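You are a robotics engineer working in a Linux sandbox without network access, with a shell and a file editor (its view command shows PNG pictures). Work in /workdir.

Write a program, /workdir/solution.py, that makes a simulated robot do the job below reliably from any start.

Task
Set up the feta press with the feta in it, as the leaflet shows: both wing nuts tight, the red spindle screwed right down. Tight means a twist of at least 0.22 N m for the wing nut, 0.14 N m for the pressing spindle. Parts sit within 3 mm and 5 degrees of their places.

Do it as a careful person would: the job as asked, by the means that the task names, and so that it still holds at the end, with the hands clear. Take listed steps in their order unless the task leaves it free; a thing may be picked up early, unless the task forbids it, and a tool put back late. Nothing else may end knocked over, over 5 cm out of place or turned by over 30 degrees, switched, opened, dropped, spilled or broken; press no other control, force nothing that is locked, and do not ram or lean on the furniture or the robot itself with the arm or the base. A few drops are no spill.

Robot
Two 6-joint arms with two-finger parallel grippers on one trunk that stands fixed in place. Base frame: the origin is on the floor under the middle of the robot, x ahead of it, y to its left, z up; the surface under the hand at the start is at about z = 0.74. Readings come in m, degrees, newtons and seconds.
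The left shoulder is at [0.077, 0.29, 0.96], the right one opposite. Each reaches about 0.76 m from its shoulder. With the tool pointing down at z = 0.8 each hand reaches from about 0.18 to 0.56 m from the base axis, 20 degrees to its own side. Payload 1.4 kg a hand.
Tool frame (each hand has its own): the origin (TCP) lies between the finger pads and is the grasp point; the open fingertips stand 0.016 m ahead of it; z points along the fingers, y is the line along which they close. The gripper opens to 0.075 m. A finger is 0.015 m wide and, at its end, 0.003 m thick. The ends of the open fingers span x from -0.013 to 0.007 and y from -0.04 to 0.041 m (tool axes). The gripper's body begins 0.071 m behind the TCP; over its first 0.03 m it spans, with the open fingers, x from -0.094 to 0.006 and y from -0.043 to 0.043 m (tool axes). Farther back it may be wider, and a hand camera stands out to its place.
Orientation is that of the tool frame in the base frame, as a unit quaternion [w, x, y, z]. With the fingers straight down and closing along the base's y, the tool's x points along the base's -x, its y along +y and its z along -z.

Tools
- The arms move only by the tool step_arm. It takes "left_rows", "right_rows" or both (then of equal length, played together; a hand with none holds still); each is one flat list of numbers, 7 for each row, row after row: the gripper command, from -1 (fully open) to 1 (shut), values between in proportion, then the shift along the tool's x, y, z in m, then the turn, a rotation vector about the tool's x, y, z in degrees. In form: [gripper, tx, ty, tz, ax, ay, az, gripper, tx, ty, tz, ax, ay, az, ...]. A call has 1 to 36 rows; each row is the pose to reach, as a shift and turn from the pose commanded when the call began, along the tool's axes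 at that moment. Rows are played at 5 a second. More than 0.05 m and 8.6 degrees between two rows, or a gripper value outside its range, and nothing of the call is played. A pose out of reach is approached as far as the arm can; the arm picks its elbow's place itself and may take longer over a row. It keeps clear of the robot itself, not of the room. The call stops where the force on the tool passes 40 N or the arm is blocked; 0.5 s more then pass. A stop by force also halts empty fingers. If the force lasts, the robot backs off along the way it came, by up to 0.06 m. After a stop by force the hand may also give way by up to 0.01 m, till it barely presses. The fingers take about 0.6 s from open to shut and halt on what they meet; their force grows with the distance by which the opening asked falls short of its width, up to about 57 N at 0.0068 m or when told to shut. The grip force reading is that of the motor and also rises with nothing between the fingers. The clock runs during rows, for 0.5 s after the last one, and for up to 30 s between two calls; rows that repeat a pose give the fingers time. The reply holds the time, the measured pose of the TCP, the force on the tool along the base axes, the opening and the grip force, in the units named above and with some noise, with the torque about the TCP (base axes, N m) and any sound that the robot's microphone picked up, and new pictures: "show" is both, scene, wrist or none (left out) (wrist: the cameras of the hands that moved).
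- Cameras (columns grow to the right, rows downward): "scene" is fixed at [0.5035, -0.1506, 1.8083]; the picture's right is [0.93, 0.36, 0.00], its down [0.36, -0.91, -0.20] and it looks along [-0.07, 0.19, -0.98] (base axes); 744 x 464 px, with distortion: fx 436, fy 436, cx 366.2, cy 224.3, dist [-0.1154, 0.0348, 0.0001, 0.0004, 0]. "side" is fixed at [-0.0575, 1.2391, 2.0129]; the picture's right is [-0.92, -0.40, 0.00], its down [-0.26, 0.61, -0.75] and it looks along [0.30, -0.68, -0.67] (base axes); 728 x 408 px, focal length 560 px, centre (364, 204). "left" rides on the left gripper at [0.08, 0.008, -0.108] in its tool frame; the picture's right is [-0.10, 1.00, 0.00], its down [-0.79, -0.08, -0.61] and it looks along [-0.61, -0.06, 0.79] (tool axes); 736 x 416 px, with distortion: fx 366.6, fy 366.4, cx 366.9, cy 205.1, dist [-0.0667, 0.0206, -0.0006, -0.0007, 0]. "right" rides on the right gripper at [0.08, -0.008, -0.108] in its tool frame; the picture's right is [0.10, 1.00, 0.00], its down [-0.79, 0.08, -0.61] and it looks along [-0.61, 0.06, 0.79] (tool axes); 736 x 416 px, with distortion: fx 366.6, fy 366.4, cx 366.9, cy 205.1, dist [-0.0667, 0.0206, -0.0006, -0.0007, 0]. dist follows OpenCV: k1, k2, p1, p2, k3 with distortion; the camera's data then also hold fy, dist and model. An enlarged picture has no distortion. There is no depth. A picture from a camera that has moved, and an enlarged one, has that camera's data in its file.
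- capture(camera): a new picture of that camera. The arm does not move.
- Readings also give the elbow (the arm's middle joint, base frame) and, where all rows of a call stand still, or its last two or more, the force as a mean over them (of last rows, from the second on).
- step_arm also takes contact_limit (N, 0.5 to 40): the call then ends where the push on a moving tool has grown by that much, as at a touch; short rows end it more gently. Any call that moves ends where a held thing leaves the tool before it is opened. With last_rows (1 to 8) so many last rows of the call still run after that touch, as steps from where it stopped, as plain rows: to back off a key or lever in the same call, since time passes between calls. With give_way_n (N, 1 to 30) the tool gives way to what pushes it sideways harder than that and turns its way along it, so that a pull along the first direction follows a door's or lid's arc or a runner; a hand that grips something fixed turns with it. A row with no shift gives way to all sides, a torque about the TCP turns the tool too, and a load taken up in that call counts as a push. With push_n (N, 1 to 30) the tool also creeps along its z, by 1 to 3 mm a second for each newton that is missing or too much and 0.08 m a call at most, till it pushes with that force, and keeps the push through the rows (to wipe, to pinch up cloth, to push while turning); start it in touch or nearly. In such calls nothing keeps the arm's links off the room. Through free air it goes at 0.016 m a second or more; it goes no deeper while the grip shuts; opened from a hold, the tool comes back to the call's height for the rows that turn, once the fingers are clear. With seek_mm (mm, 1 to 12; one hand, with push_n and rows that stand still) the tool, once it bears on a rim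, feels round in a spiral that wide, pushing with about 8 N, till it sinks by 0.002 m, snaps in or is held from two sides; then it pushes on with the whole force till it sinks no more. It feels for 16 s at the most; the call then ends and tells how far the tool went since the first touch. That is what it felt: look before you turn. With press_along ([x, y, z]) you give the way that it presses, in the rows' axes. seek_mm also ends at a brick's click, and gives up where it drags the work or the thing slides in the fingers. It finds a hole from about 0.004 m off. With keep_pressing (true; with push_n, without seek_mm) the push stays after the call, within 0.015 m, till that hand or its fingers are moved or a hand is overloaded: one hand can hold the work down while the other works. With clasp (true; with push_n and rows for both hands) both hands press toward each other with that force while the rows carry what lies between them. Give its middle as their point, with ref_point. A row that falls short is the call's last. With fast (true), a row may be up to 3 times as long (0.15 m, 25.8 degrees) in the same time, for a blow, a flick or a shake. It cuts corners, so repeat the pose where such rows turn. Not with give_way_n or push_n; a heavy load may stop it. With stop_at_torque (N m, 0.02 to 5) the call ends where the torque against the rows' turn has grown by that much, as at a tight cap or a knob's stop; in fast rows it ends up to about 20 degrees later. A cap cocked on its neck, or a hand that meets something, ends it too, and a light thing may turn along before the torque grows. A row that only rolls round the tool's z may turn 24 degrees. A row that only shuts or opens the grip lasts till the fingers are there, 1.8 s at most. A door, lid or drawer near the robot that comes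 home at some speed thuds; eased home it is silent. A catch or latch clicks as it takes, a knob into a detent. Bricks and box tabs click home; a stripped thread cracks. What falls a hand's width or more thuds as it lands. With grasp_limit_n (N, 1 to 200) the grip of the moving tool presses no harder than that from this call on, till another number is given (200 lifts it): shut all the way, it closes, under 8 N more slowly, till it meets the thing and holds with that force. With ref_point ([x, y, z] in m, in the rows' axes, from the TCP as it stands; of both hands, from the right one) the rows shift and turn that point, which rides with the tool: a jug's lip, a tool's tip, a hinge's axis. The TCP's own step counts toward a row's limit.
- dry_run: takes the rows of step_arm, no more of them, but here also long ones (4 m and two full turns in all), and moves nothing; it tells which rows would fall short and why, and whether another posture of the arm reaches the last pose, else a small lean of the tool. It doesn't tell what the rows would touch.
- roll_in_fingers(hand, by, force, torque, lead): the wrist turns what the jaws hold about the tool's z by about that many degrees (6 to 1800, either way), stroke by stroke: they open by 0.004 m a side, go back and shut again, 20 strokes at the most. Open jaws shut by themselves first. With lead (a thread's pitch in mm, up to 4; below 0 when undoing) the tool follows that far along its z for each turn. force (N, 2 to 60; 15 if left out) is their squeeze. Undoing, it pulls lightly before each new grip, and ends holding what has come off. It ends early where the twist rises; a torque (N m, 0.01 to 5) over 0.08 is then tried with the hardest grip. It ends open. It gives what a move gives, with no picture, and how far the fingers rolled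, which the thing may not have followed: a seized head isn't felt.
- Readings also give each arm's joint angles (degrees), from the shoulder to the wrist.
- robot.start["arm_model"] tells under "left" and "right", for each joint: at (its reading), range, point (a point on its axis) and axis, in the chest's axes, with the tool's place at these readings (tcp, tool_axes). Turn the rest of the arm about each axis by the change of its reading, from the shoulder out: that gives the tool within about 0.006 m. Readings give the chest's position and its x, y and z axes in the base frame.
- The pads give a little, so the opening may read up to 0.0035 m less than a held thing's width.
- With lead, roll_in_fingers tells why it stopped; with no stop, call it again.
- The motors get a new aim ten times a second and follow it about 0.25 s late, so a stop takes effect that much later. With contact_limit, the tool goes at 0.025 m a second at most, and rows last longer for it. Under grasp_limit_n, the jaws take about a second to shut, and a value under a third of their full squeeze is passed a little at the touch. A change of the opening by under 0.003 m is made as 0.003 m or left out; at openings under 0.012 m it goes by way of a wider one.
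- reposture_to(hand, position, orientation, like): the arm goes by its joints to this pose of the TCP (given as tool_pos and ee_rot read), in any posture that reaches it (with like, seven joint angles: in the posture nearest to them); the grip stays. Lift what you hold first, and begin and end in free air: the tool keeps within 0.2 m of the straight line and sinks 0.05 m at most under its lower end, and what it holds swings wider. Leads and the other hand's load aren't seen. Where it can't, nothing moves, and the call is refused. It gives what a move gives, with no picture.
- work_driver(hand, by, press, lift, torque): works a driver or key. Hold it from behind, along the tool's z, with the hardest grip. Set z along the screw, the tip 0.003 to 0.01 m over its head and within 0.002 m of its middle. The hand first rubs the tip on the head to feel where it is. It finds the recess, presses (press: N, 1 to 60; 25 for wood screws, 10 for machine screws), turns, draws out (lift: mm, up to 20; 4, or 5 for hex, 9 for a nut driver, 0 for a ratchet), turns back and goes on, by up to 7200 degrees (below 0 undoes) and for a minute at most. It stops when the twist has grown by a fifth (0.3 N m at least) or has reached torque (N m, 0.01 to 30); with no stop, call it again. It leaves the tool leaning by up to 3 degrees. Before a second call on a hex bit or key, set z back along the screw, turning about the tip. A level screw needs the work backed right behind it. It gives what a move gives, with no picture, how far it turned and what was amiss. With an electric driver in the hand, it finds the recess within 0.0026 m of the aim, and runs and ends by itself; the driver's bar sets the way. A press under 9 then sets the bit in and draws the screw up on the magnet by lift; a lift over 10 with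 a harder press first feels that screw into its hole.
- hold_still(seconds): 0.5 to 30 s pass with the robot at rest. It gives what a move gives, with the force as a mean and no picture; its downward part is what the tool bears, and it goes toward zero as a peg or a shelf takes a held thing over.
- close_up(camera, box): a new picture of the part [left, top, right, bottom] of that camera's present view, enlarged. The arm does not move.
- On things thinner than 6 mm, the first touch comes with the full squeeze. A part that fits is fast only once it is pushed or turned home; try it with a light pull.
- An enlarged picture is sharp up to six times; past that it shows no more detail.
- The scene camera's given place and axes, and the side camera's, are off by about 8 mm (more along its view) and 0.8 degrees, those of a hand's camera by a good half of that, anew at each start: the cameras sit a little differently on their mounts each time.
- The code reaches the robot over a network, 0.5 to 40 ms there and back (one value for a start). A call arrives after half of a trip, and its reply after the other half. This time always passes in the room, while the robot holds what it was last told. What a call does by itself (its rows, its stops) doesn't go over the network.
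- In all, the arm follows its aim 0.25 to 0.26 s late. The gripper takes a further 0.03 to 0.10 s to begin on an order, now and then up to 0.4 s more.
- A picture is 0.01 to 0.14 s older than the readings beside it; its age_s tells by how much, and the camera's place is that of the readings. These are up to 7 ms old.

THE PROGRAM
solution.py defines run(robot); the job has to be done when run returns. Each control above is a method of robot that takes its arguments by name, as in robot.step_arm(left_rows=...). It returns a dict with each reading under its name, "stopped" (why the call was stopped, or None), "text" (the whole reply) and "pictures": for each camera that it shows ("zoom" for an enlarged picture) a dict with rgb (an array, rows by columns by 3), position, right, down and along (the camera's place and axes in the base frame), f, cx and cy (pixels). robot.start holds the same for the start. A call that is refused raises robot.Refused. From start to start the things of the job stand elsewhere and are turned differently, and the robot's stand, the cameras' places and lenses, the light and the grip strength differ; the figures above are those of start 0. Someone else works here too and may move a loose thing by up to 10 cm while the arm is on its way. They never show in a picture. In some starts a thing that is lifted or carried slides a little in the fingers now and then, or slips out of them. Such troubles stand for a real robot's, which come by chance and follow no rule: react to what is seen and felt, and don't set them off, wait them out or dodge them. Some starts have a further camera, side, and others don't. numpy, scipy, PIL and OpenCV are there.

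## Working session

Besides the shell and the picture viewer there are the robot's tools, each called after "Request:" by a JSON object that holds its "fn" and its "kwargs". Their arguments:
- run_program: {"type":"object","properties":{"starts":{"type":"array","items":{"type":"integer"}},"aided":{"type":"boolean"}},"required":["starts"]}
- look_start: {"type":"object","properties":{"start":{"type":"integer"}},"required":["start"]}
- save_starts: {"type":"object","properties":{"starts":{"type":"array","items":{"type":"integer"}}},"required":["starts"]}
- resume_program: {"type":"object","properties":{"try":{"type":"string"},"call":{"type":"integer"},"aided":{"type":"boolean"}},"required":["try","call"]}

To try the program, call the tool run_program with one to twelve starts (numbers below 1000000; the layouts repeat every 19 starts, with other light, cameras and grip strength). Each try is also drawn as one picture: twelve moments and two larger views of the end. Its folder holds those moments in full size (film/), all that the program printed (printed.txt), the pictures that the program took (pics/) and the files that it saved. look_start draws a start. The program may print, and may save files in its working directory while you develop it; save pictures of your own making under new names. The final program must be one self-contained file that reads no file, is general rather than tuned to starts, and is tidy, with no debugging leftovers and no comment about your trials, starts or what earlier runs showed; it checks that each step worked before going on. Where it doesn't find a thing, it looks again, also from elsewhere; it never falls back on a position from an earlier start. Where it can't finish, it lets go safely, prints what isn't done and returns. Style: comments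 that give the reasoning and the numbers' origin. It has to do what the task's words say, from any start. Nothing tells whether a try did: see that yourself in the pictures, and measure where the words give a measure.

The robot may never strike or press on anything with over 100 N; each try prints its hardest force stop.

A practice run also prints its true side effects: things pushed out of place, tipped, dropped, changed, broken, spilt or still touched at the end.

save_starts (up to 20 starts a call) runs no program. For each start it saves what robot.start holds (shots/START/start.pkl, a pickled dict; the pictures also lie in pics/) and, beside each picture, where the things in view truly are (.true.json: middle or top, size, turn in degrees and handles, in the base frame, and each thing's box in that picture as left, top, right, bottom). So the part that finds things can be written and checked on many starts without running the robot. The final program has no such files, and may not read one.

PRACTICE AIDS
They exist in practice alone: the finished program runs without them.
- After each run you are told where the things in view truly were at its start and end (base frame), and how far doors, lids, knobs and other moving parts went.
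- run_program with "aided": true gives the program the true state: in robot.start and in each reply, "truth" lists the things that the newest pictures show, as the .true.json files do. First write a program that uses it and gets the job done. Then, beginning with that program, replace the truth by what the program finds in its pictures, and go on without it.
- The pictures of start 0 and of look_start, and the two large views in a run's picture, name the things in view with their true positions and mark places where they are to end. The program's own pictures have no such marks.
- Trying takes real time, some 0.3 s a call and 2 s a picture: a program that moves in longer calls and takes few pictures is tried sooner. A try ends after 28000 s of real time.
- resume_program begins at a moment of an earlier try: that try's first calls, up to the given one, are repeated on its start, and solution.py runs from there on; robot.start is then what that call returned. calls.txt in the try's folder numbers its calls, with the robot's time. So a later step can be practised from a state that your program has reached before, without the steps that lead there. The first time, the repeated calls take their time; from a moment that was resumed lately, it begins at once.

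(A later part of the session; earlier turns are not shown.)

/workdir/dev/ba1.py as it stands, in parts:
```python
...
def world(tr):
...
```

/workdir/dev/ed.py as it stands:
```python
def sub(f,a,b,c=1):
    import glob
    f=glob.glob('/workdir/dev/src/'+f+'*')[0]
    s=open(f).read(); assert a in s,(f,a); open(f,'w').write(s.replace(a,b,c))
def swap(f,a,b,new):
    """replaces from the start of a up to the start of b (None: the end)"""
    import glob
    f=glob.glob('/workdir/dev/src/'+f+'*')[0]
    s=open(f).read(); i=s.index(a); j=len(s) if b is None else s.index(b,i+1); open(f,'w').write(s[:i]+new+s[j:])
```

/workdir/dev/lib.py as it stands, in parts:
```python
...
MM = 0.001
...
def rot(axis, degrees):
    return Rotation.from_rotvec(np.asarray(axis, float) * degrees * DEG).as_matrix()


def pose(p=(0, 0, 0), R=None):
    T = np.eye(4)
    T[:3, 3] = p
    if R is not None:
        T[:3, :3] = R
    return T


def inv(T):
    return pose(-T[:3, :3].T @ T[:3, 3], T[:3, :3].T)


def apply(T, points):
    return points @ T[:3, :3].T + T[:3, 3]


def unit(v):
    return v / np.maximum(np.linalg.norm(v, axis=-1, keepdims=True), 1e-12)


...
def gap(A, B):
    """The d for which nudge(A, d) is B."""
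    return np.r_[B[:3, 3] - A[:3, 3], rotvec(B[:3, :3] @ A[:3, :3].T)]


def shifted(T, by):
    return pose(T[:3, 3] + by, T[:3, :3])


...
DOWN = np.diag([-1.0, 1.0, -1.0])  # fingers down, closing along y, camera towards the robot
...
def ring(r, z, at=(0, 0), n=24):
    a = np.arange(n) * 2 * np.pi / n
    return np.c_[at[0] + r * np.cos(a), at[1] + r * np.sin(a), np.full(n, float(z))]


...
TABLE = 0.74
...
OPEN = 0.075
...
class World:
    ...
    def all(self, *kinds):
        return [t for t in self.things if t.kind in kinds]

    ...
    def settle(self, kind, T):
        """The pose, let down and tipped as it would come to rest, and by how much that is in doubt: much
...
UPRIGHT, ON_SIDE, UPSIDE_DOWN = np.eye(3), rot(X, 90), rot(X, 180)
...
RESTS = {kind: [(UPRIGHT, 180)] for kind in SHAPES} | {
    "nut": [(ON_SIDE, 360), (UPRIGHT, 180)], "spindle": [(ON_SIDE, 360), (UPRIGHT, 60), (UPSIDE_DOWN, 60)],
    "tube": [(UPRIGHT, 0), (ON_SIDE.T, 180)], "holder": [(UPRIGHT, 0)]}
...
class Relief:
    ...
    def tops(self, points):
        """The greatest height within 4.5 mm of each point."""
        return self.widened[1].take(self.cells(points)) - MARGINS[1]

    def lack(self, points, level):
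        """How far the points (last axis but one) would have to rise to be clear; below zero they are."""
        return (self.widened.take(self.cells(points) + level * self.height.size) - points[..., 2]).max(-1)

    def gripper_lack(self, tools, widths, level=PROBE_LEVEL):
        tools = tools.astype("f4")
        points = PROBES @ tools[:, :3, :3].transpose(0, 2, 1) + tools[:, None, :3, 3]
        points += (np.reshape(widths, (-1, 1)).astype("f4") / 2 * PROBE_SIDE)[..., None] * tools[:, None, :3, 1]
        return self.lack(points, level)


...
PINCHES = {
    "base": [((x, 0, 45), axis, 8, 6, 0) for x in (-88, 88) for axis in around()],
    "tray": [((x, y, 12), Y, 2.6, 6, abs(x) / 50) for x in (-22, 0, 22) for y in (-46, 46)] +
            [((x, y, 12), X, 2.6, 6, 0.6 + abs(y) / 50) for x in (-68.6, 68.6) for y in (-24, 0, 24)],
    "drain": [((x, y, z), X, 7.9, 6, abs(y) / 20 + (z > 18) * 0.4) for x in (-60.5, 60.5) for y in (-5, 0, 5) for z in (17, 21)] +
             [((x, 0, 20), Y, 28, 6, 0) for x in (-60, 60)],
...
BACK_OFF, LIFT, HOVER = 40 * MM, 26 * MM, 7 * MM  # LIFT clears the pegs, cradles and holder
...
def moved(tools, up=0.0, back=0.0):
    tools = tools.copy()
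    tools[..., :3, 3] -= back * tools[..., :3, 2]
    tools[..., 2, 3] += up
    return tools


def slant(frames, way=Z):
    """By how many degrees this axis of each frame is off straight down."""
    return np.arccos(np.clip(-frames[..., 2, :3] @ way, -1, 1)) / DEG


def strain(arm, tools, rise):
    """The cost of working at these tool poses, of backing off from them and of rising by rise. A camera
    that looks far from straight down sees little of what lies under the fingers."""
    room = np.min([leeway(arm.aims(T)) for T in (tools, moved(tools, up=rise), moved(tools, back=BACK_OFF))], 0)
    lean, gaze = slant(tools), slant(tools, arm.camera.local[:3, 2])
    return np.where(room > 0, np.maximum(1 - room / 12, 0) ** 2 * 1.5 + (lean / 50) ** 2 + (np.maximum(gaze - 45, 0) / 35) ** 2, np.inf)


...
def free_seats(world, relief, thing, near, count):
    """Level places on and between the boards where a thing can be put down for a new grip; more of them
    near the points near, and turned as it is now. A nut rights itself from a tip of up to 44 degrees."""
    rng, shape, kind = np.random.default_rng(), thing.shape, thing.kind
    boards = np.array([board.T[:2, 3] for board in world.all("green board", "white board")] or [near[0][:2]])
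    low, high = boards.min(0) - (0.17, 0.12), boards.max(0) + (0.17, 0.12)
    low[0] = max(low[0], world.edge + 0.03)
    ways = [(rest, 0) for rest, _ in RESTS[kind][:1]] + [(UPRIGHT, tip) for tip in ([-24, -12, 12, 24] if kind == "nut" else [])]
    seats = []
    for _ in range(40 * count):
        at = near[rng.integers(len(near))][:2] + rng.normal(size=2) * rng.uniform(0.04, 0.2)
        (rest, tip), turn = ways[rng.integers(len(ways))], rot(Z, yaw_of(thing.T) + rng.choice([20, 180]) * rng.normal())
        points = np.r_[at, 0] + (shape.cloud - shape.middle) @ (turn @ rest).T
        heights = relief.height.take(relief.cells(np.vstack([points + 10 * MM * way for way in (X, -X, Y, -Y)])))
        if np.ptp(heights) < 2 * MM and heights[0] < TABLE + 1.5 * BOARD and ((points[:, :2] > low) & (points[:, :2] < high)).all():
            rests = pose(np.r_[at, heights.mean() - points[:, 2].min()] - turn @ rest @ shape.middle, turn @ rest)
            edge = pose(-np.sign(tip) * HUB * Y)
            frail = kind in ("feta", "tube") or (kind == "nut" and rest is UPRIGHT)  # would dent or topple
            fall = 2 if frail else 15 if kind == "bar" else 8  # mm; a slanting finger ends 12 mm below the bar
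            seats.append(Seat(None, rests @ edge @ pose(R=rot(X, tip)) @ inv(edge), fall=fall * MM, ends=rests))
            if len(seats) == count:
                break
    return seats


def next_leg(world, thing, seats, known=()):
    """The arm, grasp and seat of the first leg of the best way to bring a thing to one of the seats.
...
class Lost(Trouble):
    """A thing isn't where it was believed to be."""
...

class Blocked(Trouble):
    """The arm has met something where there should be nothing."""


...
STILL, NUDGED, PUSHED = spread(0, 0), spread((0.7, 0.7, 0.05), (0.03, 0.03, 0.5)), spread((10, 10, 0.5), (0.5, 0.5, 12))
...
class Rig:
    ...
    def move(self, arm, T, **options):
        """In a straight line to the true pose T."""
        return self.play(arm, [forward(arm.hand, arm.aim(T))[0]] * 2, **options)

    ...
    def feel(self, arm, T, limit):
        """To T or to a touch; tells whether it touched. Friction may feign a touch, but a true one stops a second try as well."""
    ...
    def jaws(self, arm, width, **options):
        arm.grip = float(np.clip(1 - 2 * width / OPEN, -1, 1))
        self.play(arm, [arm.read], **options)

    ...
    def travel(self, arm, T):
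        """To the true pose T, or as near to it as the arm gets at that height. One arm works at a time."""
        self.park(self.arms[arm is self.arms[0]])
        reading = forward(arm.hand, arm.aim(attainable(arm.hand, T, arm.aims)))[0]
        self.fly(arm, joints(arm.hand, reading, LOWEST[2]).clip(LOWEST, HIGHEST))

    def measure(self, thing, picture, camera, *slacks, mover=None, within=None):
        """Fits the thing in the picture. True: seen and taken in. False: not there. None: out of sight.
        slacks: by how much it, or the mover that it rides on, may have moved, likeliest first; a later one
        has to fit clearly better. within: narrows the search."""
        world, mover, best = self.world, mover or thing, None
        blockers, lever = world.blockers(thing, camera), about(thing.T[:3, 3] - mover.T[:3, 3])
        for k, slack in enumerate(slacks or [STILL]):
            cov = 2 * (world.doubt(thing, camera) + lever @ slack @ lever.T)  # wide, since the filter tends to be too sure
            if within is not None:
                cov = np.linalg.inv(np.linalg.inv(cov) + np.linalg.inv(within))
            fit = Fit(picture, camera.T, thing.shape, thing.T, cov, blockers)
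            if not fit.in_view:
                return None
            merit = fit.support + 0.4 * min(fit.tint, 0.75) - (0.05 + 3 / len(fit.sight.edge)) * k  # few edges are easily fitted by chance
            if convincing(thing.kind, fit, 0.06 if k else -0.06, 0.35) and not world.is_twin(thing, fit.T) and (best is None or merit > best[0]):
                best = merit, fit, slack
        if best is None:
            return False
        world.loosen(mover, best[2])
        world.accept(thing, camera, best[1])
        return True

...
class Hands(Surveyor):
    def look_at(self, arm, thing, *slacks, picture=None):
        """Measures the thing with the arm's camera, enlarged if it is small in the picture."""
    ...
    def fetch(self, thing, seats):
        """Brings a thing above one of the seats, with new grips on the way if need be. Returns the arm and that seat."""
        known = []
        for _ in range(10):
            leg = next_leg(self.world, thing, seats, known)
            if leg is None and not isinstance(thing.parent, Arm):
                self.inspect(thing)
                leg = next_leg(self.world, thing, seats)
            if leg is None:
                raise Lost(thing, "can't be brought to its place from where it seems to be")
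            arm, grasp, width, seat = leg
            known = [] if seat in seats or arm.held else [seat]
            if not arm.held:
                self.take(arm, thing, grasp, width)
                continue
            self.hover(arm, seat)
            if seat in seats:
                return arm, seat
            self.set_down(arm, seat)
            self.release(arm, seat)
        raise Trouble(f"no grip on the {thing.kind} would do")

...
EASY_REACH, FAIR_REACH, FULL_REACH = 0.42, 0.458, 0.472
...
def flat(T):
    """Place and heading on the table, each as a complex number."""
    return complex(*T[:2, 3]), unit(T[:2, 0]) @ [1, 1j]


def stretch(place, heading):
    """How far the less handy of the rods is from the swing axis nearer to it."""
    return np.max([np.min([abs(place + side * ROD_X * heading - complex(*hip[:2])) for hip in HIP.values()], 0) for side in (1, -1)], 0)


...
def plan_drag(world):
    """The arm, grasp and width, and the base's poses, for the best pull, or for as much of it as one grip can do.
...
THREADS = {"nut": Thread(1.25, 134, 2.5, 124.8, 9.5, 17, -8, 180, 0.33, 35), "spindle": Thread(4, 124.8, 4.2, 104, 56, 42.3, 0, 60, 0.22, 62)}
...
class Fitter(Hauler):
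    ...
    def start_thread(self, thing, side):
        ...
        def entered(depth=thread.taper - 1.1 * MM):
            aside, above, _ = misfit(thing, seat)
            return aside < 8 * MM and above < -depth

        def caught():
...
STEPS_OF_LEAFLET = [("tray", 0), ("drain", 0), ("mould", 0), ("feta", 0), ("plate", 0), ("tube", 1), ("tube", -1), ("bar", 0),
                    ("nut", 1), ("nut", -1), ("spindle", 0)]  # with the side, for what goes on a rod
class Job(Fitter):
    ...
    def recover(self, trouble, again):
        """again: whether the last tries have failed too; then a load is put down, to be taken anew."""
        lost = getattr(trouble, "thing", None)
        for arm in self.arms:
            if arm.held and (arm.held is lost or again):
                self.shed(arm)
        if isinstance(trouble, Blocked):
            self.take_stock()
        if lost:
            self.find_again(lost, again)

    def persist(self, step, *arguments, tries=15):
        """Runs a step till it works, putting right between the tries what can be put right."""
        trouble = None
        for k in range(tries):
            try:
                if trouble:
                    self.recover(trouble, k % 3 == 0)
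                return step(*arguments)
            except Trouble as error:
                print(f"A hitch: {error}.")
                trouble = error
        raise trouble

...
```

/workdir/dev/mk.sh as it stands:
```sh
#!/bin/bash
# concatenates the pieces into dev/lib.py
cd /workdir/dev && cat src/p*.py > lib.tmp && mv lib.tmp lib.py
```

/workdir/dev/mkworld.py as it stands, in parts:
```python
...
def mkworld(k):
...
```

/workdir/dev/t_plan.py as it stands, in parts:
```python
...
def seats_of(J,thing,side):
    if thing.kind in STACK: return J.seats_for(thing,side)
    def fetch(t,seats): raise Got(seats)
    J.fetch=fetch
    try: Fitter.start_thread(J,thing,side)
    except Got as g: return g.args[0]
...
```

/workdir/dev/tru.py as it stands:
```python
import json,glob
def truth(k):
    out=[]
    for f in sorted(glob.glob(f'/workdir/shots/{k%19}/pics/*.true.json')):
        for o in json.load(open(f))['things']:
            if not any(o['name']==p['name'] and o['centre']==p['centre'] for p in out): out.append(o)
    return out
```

View /tmp/m.png

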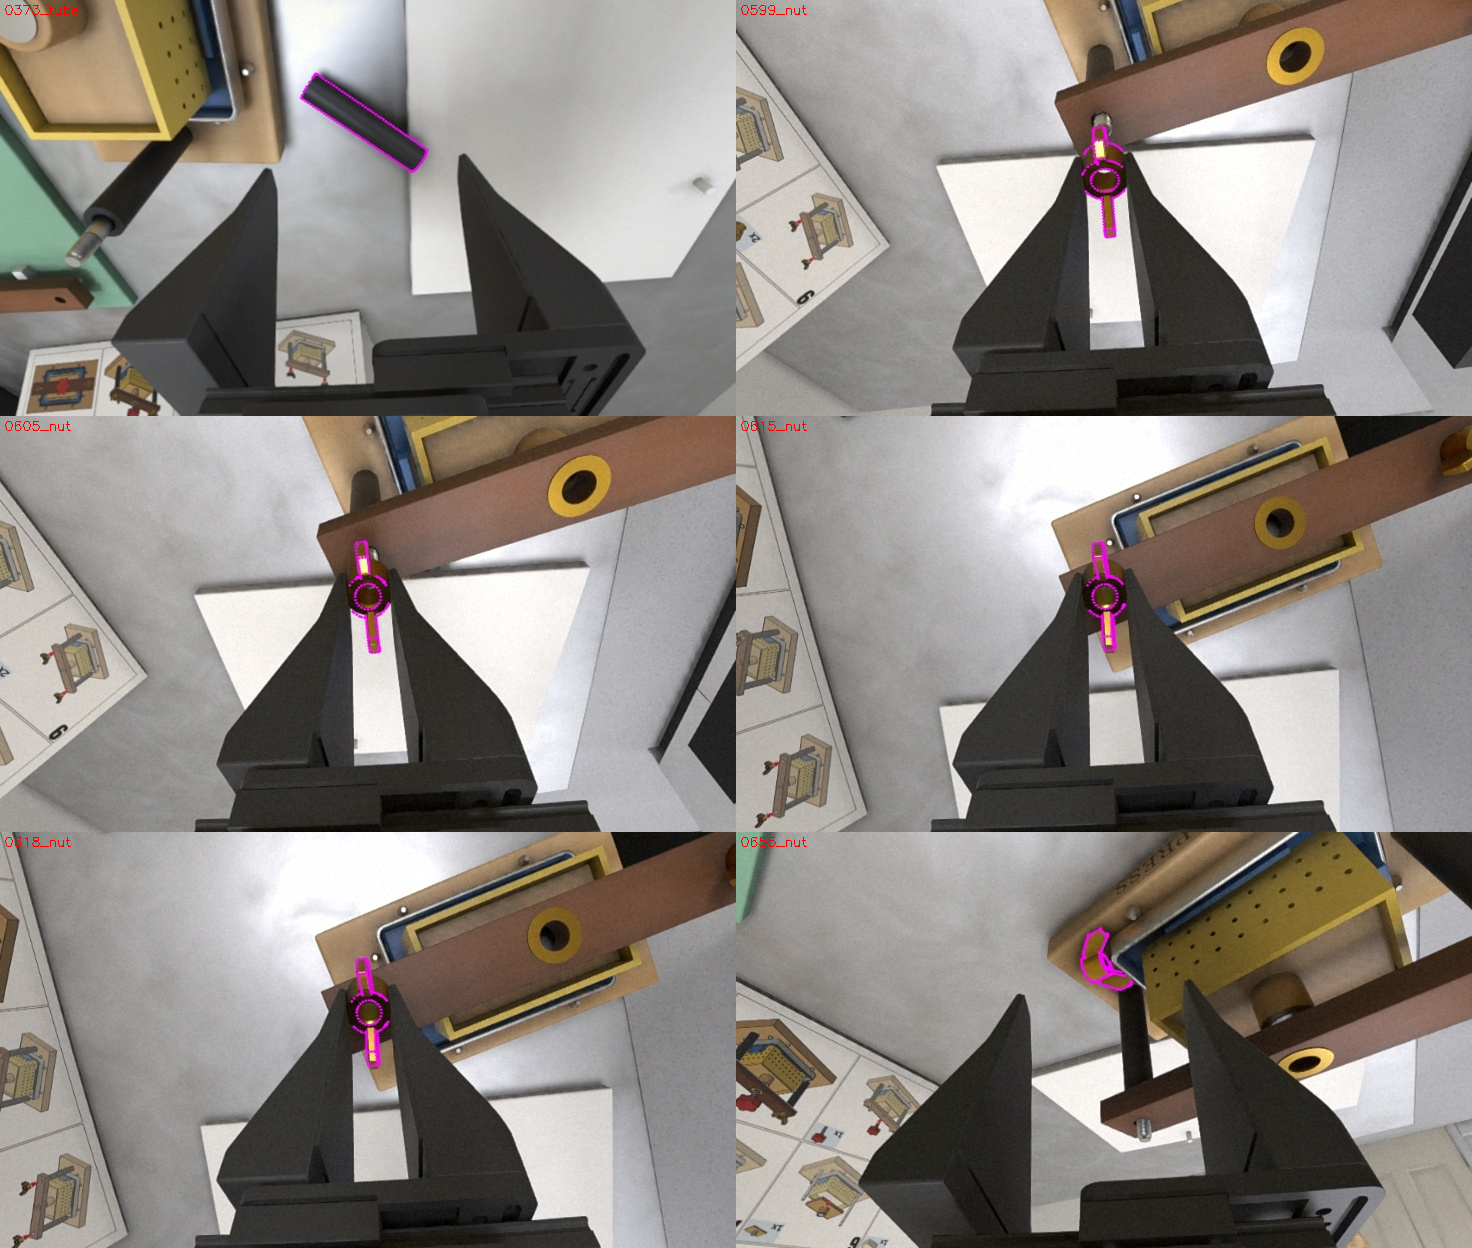

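```bash
cd /workdir/dev; sed -n '/^UPRIGHT\|^ON_SIDE/,/^def find_edge/p' src/p50*.py | head -120; grep -n "def tube\|\"tube\"" src/p20*; cat src/p82*.py | sed -n '/^class Hauler/,$p'; cat mkworld.py
```

```text
UPRIGHT, ON_SIDE, UPSIDE_DOWN = np.eye(3), rot(X, 90), rot(X, 180)
# How a thing may rest, likeliest first, each with the turn about the vertical after which it looks the same (0: any).
RESTS = {kind: [(UPRIGHT, 180)] for kind in SHAPES} | {
    "nut": [(ON_SIDE, 360), (UPRIGHT, 180)], "spindle": [(ON_SIDE, 360), (UPRIGHT, 60), (UPSIDE_DOWN, 60)],
    "tube": [(UPRIGHT, 0), (ON_SIDE.T, 180)], "holder": [(UPRIGHT, 0)]}
# The least share of its edges, and of its surface in its colour, for a fit to count as the thing.
CONVINCING = {"tray": (0.55, 0.0), "feta": (0.66, 0.6), "nut": (0.55, 0.45), "spindle": (0.42, 0.65),
              "holder": (0.58, 0.55), "white board": (0.3, 0.7), "leaflet": (0.5, 0.7)}
WORKPLACE = 0.15, 0.76, -0.5, 0.72  # x and y of all that the arms can reach on the table


def level(T, kind):
    """T, set straight into the nearest way of resting."""
    rest = max((rest for rest, _ in RESTS[kind]), key=lambda rest: rest[2] @ T[2, :3])
    R = Rotation.align_vectors([Z], [T[:3, :3] @ rest[2]])[0].as_matrix() @ T[:3, :3]
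    return pose(apply(T, SHAPES[kind].middle) - R @ SHAPES[kind].middle, R)


def convincing(kind, fit, extra=0.0, colour=2.0):
    """Shadows and reflections take a thing's colour away; clearer edges make up for that, at the rate colour."""
    support, tint = CONVINCING.get(kind, (0.5, 0.55))
    return fit.support - colour * max(tint - fit.tint, 0) >= support + extra


def fluke(fit):
    """How much clearer a fit has to be if much of the thing would be hidden: the few edges left may fit by
    chance. Half of the feta is no more than any pale corner."""
    return 2 * max((0.9 if fit.sight.shape is SHAPES["feta"] else 0.7) - fit.sight.share, 0) ** 2


def mosaic(shots):
    """Enlarged pictures of one camera, joined into one."""
    tiles = [Picture(shot) for shot in shots]
    f = tiles[0].f[0]
    corners = np.array([(np.array([0 * t.size, t.size]) - t.centre) * f / t.f for t in tiles])
    low = np.floor(corners.min((0, 1)))
    width, height = np.ceil(corners.max((0, 1)) - low).astype(int)
    total, weight = np.zeros((height, width, 3), "f4"), np.zeros((height, width), "f4")
    for t in tiles:
        M = np.c_[np.diag(f / t.f), -t.centre * f / t.f - low]
        fade = np.outer(*[np.minimum(np.arange(n), np.arange(n)[::-1]).clip(0, 40) for n in t.size[::-1]]).astype("f4")
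        total += cv2.warpAffine(t.rgb * fade[..., None], M, (width, height))
        weight += cv2.warpAffine(fade, M, (width, height))
    total[weight == 0], weight[weight == 0] = 150, 1  # grey where no tile reaches
    total /= weight[..., None]
    return Picture(dict(shots[0], rgb=total.astype("u1"), cx=0.5 - low[0], cy=0.5 - low[1]))


def find_edge(picture, C, before):
54:    "tube": Shape([(cylinder(8.9, 0, 86, n=32), "black")], [ring(4.8, 86)], 2),
class Hauler(Hands):
    def drag(self):
        world, base = self.world, self.world.base
        arm, grasp, width, poses = plan_drag(world)
        planned = base.T
        if stretch(*flat(poses[-1])) > stretch(*flat(planned)) - 4 * MM and len(poses) == LEGS * STEPS:
            return  # it stands as well as it can
        self.approach(arm, base, grasp, width)
        if np.linalg.norm(gap(planned, base.T) * [1, 1, 0, 0, 0, 0.1]) > 8 * MM:
            self.back_off(arm)
            return
        self.grip(arm, base, width, SQUEEZE["base"])
        wound = np.zeros(6)  # the soft arm trails its command by up to 30 mm, and would spring on when it lets go
        for T in poses:
            if self.move(arm, T @ grasp, contact_limit=20) not in (None, SHORT):
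                wound *= 0
                break
            wound += gap(arm.read, arm.asked)
        self.play(arm, [nudge(arm.read, -wound)] * 2)
        rod = about(T[:3, 3] - (T @ grasp)[:3, 3])
        world.reset(base, shifted(T, gap(T @ grasp, arm.T)[:3] * [1, 1, 0]), rod @ spread((3, 3, 0.15), (0.08, 0.08, 8)) @ rod.T)
        self.let_go(arm, width + NARROW)
        self.look_over_press(arm)

    def look_over_press(self, arm, roll=0, skip=None):
        self.travel(arm, self.viewpoint(arm, apply(self.world.base.T, 50 * MM * Z), 0.3, roll))
        picture = self.snap(arm)
        self.check_press(picture, arm.camera, skip)
        return picture

    def bring_within_reach(self):
        """A press that is partly set up is dragged only if there is no other way."""
        for _ in range(4):
            if stretch(*flat(self.world.base.T)) < (FULL_REACH if self.world.group(self.world.base)[1:] else FAIR_REACH):
                break
            self.drag()
from off import *
from tru import truth
from dv import KIND
def add(w,kind,T,cov):
    w.things.append(Thing(w,kind,T,cov)); return w.things[-1]
def mkworld(k):
    st=pickle.load(open(f'/workdir/shots/{k%19}/start.pkl','rb')); w=World(st)
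    ts=truth(k)
    if not any(o['name']=='green prep board' for o in ts): ts.append(dict(name='green prep board',centre=[0.49,-0.09,0.757],yaw=-90,size=[0,0,0]))
    for o in ts:
        kind=KIND.get(o['name'])
        if kind in ('base','green board','white board'): add(w,kind,pose((*o['centre'][:2],TABLE),rot(Z,o['yaw'])),LYING)
        elif 'leaflet' in o['name']: add(w,'leaflet',pose((*o['centre'][:2],TABLE),rot(Z,o['yaw']+90)),LYING)
    for o in ts:
        kind=KIND.get(o['name'])
        if kind in PINCHES and kind!='base':
            R=rot(Z,o['yaw'])@rot(X,90 if o['tilt']>45 else 0)
            T=pose(np.array(o['centre'])-R@SHAPES[kind].middle,R)
            T=shifted(w.settle(kind,T)[0],2*MM*Z*(kind=='bar')); t=add(w,kind,T,LYING)
            if kind=='tube': add(w,'peg',T,LYING)
            if kind=='bar': add(w,'cradle',T,LYING)
            if kind=='spindle' and o['tilt']<45: add(w,'holder',T,LYING)
    w.base=w.all('base')[0]; w.edge=w.base.T[0,3]-0.25
    return w
```

```bash
cd /workdir/dev; export PYTHONPATH=.:$PYTHONPATH; grep -n "^def ring" -A6 lib.py; sed -n '1,20p' src/p82*; cat > /tmp/e.py <<'EOF'
from ed import *
sub('p70','''            merit = fit.support + 0.4 * min(fit.tint, 0.75) - (0.05 + 3 / len(fit.sight.edge)) * k  # few edges are easily fitted by chance
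''','''            leap = gap(thing.T, fit.T)
            handicap = 0.05 + 3 / len(fit.sight.edge) + 0.008 * leap @ np.linalg.solve(cov, leap)  # few edges are easily fitted by chance
            merit = fit.support + 0.4 * min(fit.tint, 0.75) - k * handicap
''')
sub('p70','''class Blocked(Trouble):''','''class Stuck(Lost):
    """No grip can get at a thing, if it is where it seems to be."""


class Blocked(Trouble):''')
sub('p80','''raise Lost(thing, "can't be brought''','''raise Stuck(thing, "can't be brought''')
sub('p85','''            return aside < 8 * MM and above < -depth
''','''            return aside < 8 * MM and depth < -above < thread.taper + thread.pitch + 3 * MM
''')
sub('p60','''    ways = [(rest, 0) for rest, _ in RESTS[kind][:1]] + [(UPRIGHT, tip) for tip in ([-24, -12, 12, 24] if kind == "nut" else [])]
''','''    ways = [(rest, 0) for rest, _ in RESTS[kind][:1 + (kind == "tube" and thing.T[2, 2] < 0.9)]]
    ways += [(UPRIGHT, tip) for tip in (-24, -12, 12, 24) if kind == "nut"]
''')
sub('p82','''class Hauler(Hands):
''','''def plan_shove(world, thing, by=40 * MM):
    """The arm, and the tool's first and last pose, for pushing a thing into the open with the shut fingertips.
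    Chance has a say, so that a shove which didn't help isn't repeated."""
    everything, others, rng = Relief(world), Relief(world, [thing]), np.random.default_rng()
    cloud, middle = apply(thing.T, thing.shape.cloud), apply(thing.T, thing.shape.middle)
    turns = [rot(Z, yaw) @ DOWN @ rot(Y, lean) for yaw in range(0, 360, 30) for lean in range(-45, 46, 15)]
    best = np.inf, None
    for way in ring(1, 0, n=16):
        end = middle + by * way
        if end[0] < world.edge + 0.06 or others.lack(cloud + np.linspace(by / 4, by, 4)[:, None, None] * way, 0).max() > max(others.lack(cloud, 0), 4 * MM):
            continue
        cost = 15 * max(others.lack(end + ring(35 * MM, 0, n=8), 2), 0) + 15 * np.linalg.norm(end[:2] - (0.35, 0.1)) + rng.random()
        for back in np.arange(0, thing.shape.radius + 25 * MM, 6 * MM):
            tip = middle - back * way
            tip[2] = everything.tops(tip) + 5 * MM
            ahead, beside, above = ((cloud - tip) @ np.c_[way, np.cross(Z, way), Z]).T
            met = ahead[(ahead > 0) & (np.abs(beside) < 6 * MM) & (above > 2 * MM)]
            if len(met):
                firsts = np.array([pose(tip - 16 * MM * R[:, 2], R) for R in turns])
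                path = np.array([pose(s * (met.min() + by) * way) @ firsts for s in np.linspace(0, 1, 5)])
                clear = np.max([everything.gripper_lack(firsts, 0), *(others.gripper_lack(tools, 0) for tools in path[1:])], 0) < 0
                for arm in world.arms.values():
                    costs = np.where(clear, cost + 10 * back + strain(arm, path[0], LIFT) + strain(arm, path[-1], LIFT), np.inf)
                    best = min(best, (costs.min(), (arm, *path[[0, -1], costs.argmin()])), key=lambda pair: pair[0])
    return best[1]


class Hauler(Hands):
    def shove(self, thing):
        plan = plan_shove(self.world, thing)
        if plan is None:
            return
        arm, first, last = plan
        first, last = inv(thing.T) @ first, inv(thing.T) @ last
        self.travel(arm, moved(thing.T @ first, up=50 * MM))
        if self.look_at(arm, thing, NUDGED) is not False:
            self.jaws(arm, 0, grasp_limit_n=7)
            self.feel(arm, thing.T @ first, 4)
            self.feel(arm, thing.T @ last, 6)
            thing.local = thing.local @ pose(0.7 * gap(first, last)[:3])
            self.move(arm, moved(arm.T, up=LIFT))
            self.jaws(arm, OPEN, grasp_limit_n=200)

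''')
sub('p90','''        lost = getattr(trouble, "thing", None)
''','''        lost = getattr(trouble, "thing", None)
        if isinstance(trouble, Stuck) and again and not isinstance(lost.parent, Arm):
            self.shove(lost)
''')
sub('p90','tries=15','tries=22')
EOF
python3 /tmp/e.py && ./mk.sh; cat > t_drop.py <<'EOF'
"""offline: can a dropped part be got?"""
from t_plan import *
np.set_printoptions(suppress=True,precision=2,linewidth=200)
def chain(J,w,thing,seats):
    known=[]; s=''; T0=thing.T; P0=thing.parent
    try:
        for n in range(10):
            leg=next_leg(w,thing,seats,known)
            if leg is None: return s+'!NOWAY'
            arm,grasp,width,seat=leg; known=[] if seat in seats or arm.held else [seat]
            if not arm.held:
                arm.T=thing.T@grasp; arm.width=width; thing.parent=arm; thing.local=inv(grasp); arm.held=thing; s+=arm.hand[0]+'%.0f'%slant(arm.T); continue
            arm.held=None
            if seat in seats: return s+'>%.0f'%slant(seat.T@grasp)
            thing.parent=None; thing.local=seat.ends
        return s+'!LOOP'
    finally:
        for a in J.arms: a.held=None
        thing.parent=None; thing.local=T0
def world_at(k,stop):
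    w=mkworld(k); J=Job.__new__(Job); J.world=w; J.arms=list(w.arms.values())
    for _ in range(4):
        if stretch(*flat(w.base.T))>FULL_REACH: w.base.local=plan_drag(w)[3][-1]
    loose=[t for t in w.things if t.kind in PINCHES and t is not w.base]
    for kind,side in STEPS_OF_LEAFLET:
        c=[t for t in loose if t.kind==kind]
        if not c: continue
        thing=c[0]; loose.remove(thing); seats=seats_of(J,thing,side)
        if (kind,side)==stop: return J,w,thing,seats
        thing.parent=w.base; thing.local=inv(w.base.T)@seats[0].T
        if kind in THREADS: thing.local[2,3]=THREADS[kind].home
def drop(w,t,seats,rng):
    rel=Relief(w,[t]); bare=Relief(w,[t]+w.all('green board','white board')); a=t.T[:3,3]
    while 1:
        f=rng.uniform(0.2,1); c=a*(1-f)+seats[0].T[:3,3]*f+rng.normal(size=3)*0.03
        R=rot(Z,rng.uniform(0,360))@RESTS[t.kind][t.kind=='tube'][0]
        T=w.settle(t.kind,pose(c-R@t.shape.middle,R))[0]
        if bare.lack(apply(T,t.shape.cloud),0)<3*MM: t.local=T; return
        T=pose(np.r_[c[:2],0]-R@t.shape.middle,R); T=shifted(T,(TABLE+0.025-apply(T,t.shape.cloud)[:,2].min())*Z)
        if 0<rel.lack(apply(T,t.shape.cloud),0)<3*MM and abs(rel.tops(apply(T,t.shape.middle))-TABLE-.025)<2*MM: t.local=T; return
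if __name__=='__main__':
    rng=np.random.default_rng(int(sys.argv[1])); t0=time.time()
    while time.time()-t0<float(sys.argv[2]):
        k=int(rng.choice([0,1,6,9,10,16,3,5,14])); stop=[('tube',1),('tube',-1),('nut',1),('nut',-1),('spindle',0)][rng.integers(5)]
        J,w,thing,seats=world_at(k,stop); start=thing.T
        for _ in range(3):
            thing.local=start; drop(w,thing,seats,rng); out=[]
            for n in range(3):
                out.append(chain(J,w,thing,seats))
                if 'NOWAY' not in out[-1]: break
                t1=time.time(); p=plan_shove(w,thing)
                if p is None: out.append('NOSHOVE'); break
                d=unit(gap(p[1],p[2])[:3]); out.append('shove%s%.0f(%.0fs)'%(p[0].hand[0],slant(p[1]),time.time()-t1)); thing.local=w.settle(thing.kind,shifted(thing.T,d*0.04))[0]
            print(k,stop,(apply(inv(w.base.T)@thing.T,thing.shape.middle)/MM).round(),out,flush=True)
EOF
export OMP_NUM_THREADS=1; timeout 330 python3 t_drop.py 1 240 > /tmp/a.txt 2>&1 & timeout 330 python3 t_drop.py 2 240 > /tmp/b.txt 2>&1; wait; cat /tmp/a.txt /tmp/b.txt
```

```text
84:def ring(r, z, at=(0, 0), n=24):
85-    a = np.arange(n) * 2 * np.pi / n
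86-    return np.c_[at[0] + r * np.cos(a), at[1] + r * np.sin(a), np.full(n, float(z))]
87-
88-
89-def rect(hx, hy, z, r=0.0, at=(0, 0)):
90-    """Outline of a rectangle with half sides hx, hy and corners of radius r."""


# --------------------------------------------------------------------------------------
# Dragging the base within reach
# --------------------------------------------------------------------------------------
# A hand can give a nut half a turn up to 0.44 m from its swing axis, and with a slight lean up to 0.475 m.
EASY_REACH, FAIR_REACH, FULL_REACH = 0.42, 0.458, 0.472
SKID = 0.11  # torque over force of the base's friction, in m, as its turn under a sideways pull shows
LEGS, STEPS = 2, 6  # a pull has two straight legs, since a thing led by one point can't go sideways at once
FOOTPRINT = np.array([x + 1j * y for x in np.linspace(-110, 110, 9) for y in np.linspace(-62.5, 62.5, 5) if abs(x) > 100 or abs(y) > 60]) * MM


def flat(T):
    """Place and heading on the table, each as a complex number."""
    return complex(*T[:2, 3]), unit(T[:2, 0]) @ [1, 1j]


def stretch(place, heading):
    """How far the less handy of the rods is from the swing axis nearer to it."""
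    return np.max([np.min([abs(place + side * ROD_X * heading - complex(*hip[:2])) for hip in HIP.values()], 0) for side in (1, -1)], 0)
10 ('nut', 1) [101. -54.  33.] ['r41r30l15>15']
10 ('nut', 1) [ 20. -88.   8.] ['!NOWAY', 'shover15(0s)', '!NOWAY', 'shover15(0s)', '!NOWAY', 'shovel15(0s)']
10 ('nut', 1) [  71. -158.    8.] ['r8r38l15>15']
14 ('tube', 1) [ 33. 139.  21.] ['l0l30>60']
14 ('tube', 1) [ 48. 195.  21.] ['l0l30>60']
14 ('tube', 1) [126.  96.  16.] ['l29l30>60']
5 ('nut', 1) [ -46. -290.   20.] ['r15r30l8>8']
5 ('nut', 1) [ 92. -47.  33.] ['!NOWAY', 'NOSHOVE']
5 ('nut', 1) [  -5. -257.   20.] ['r30l15>15']
6 ('nut', 1) [  6. 182.  20.] ['l36l0>0']
6 ('nut', 1) [ 22. 182.  18.] ['r16r23l8>7']
6 ('nut', 1) [-43. 232.  21.] ['r22l0>0']
14 ('tube', 1) [ 67. 150.  21.] ['l30>60']
14 ('tube', 1) [ 50. 212.  21.] ['l0l30>60']
14 ('tube', 1) [ 34. 231.  21.] ['l0l30>60']
1 ('nut', 1) [ 138. -211.   20.] ['r23l23>23']
1 ('nut', 1) [ 176. -205.   20.] ['r0l37l0>0']
1 ('nut', 1) [ 191. -201.   20.] ['r30l15>15']
5 ('tube', -1) [ 44. 124.   9.] ['l0l30>60']
5 ('tube', -1) [128. 223.  21.] ['l0l30>60']
5 ('tube', -1) [ 96. 211.  21.] ['l0l30>60']
14 ('spindle', 0) [  91. -122.   21.] ['l0l30>60']
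14 ('spindle', 0) [  42. -154.   21.] ['l30>60']
14 ('spindle', 0) [  73. -149.   21.] ['l0l30>60']
0 ('spindle', 0) [-38. 127.  21.] ['l15l30>60']
0 ('spindle', 0) [-128.  258.   33.] ['r15l30>60']
0 ('spindle', 0) [-39. 164.  21.] ['r0l30>60']
1 ('tube', 1) [ 16. 225.  21.] ['l0l30>60']
1 ('tube', 1) [ 34. 139.  21.] ['l0l30>60']
1 ('tube', 1) [ 56. 109.  15.] ['l20l30>60']
```

```bash
cd /workdir; grep -c "plan_shove\|Stuck" dev/lib.py; cat solution.py; tail -5 /tmp/a.txt /tmp/b.txt 2>/dev/null | head -20; ps aux | grep -c "t_drop" ; ls runs | tail -3
```

```text
5
import sys; sys.path.insert(0,'/workdir/dev')
import dv
def run(robot): dv.main(robot)
1
044_start159
044_start161
044_start162
```

```bash
cd /workdir; ls dev dev/src; wc -l dev/src/*.py dev/lib.py; cat dev/mk.sh; cat solution.py
```

```text
dev:
__pycache__
ba0.py
ba1.pkl
ba1.py
col0.pkl
col0.py
dv.py
ed.py
err0.py
err1.py
err2.py
err3.py
fin0.pkl
fin0.py
lay0.py
lg
lib.py
lib0.py
log.txt
mk.sh
mkworld.py
mod0.py
mont.py
mv0.py
mv1.py
mv2.py
mv3.py
mv4.py
mv5.py
mv6.py
mv7.py
off.py
plot.py
src
src_bak_ctx11
src_bak_ctx12
src_bak_ctx13
src_ctx2
src_ctx6
src_ctx7
src_ctx8a
src_ctx9a
stats.py
stub.py
t_drop.py
t_fit.py
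t_fix.py
t_plan.py
t_scan.py
t_survey.py
t_tray.py
t_tray2.py
t_tray3.py
tru.py
x0.py
x1.py
x2.py
x3.py
x4.py
x5.py
x6.py
xs.py

dev/src:
p00_head.py
p10_shape.py
p20_parts.py
p30_picture.py
p40_world.py
p50_survey.py
p60_plan.py
p70_rig.py
p80_handle.py
p82_drag.py
p85_screw.py
p90_job.py
    80 dev/src/p00_head.py
   133 dev/src/p10_shape.py
    97 dev/src/p20_parts.py
   255 dev/src/p30_picture.py
   288 dev/src/p40_world.py
   116 dev/src/p50_survey.py
   268 dev/src/p60_plan.py
   404 dev/src/p70_rig.py
   302 dev/src/p80_handle.py
   155 dev/src/p82_drag.py
   157 dev/src/p85_screw.py
   186 dev/src/p90_job.py
  2441 dev/lib.py
  4882 total
#!/bin/bash
# concatenates the pieces into dev/lib.py
cd /workdir/dev && cat src/p*.py > lib.tmp && mv lib.tmp lib.py
import sys; sys.path.insert(0,'/workdir/dev')
import dv
def run(robot): dv.main(robot)
```

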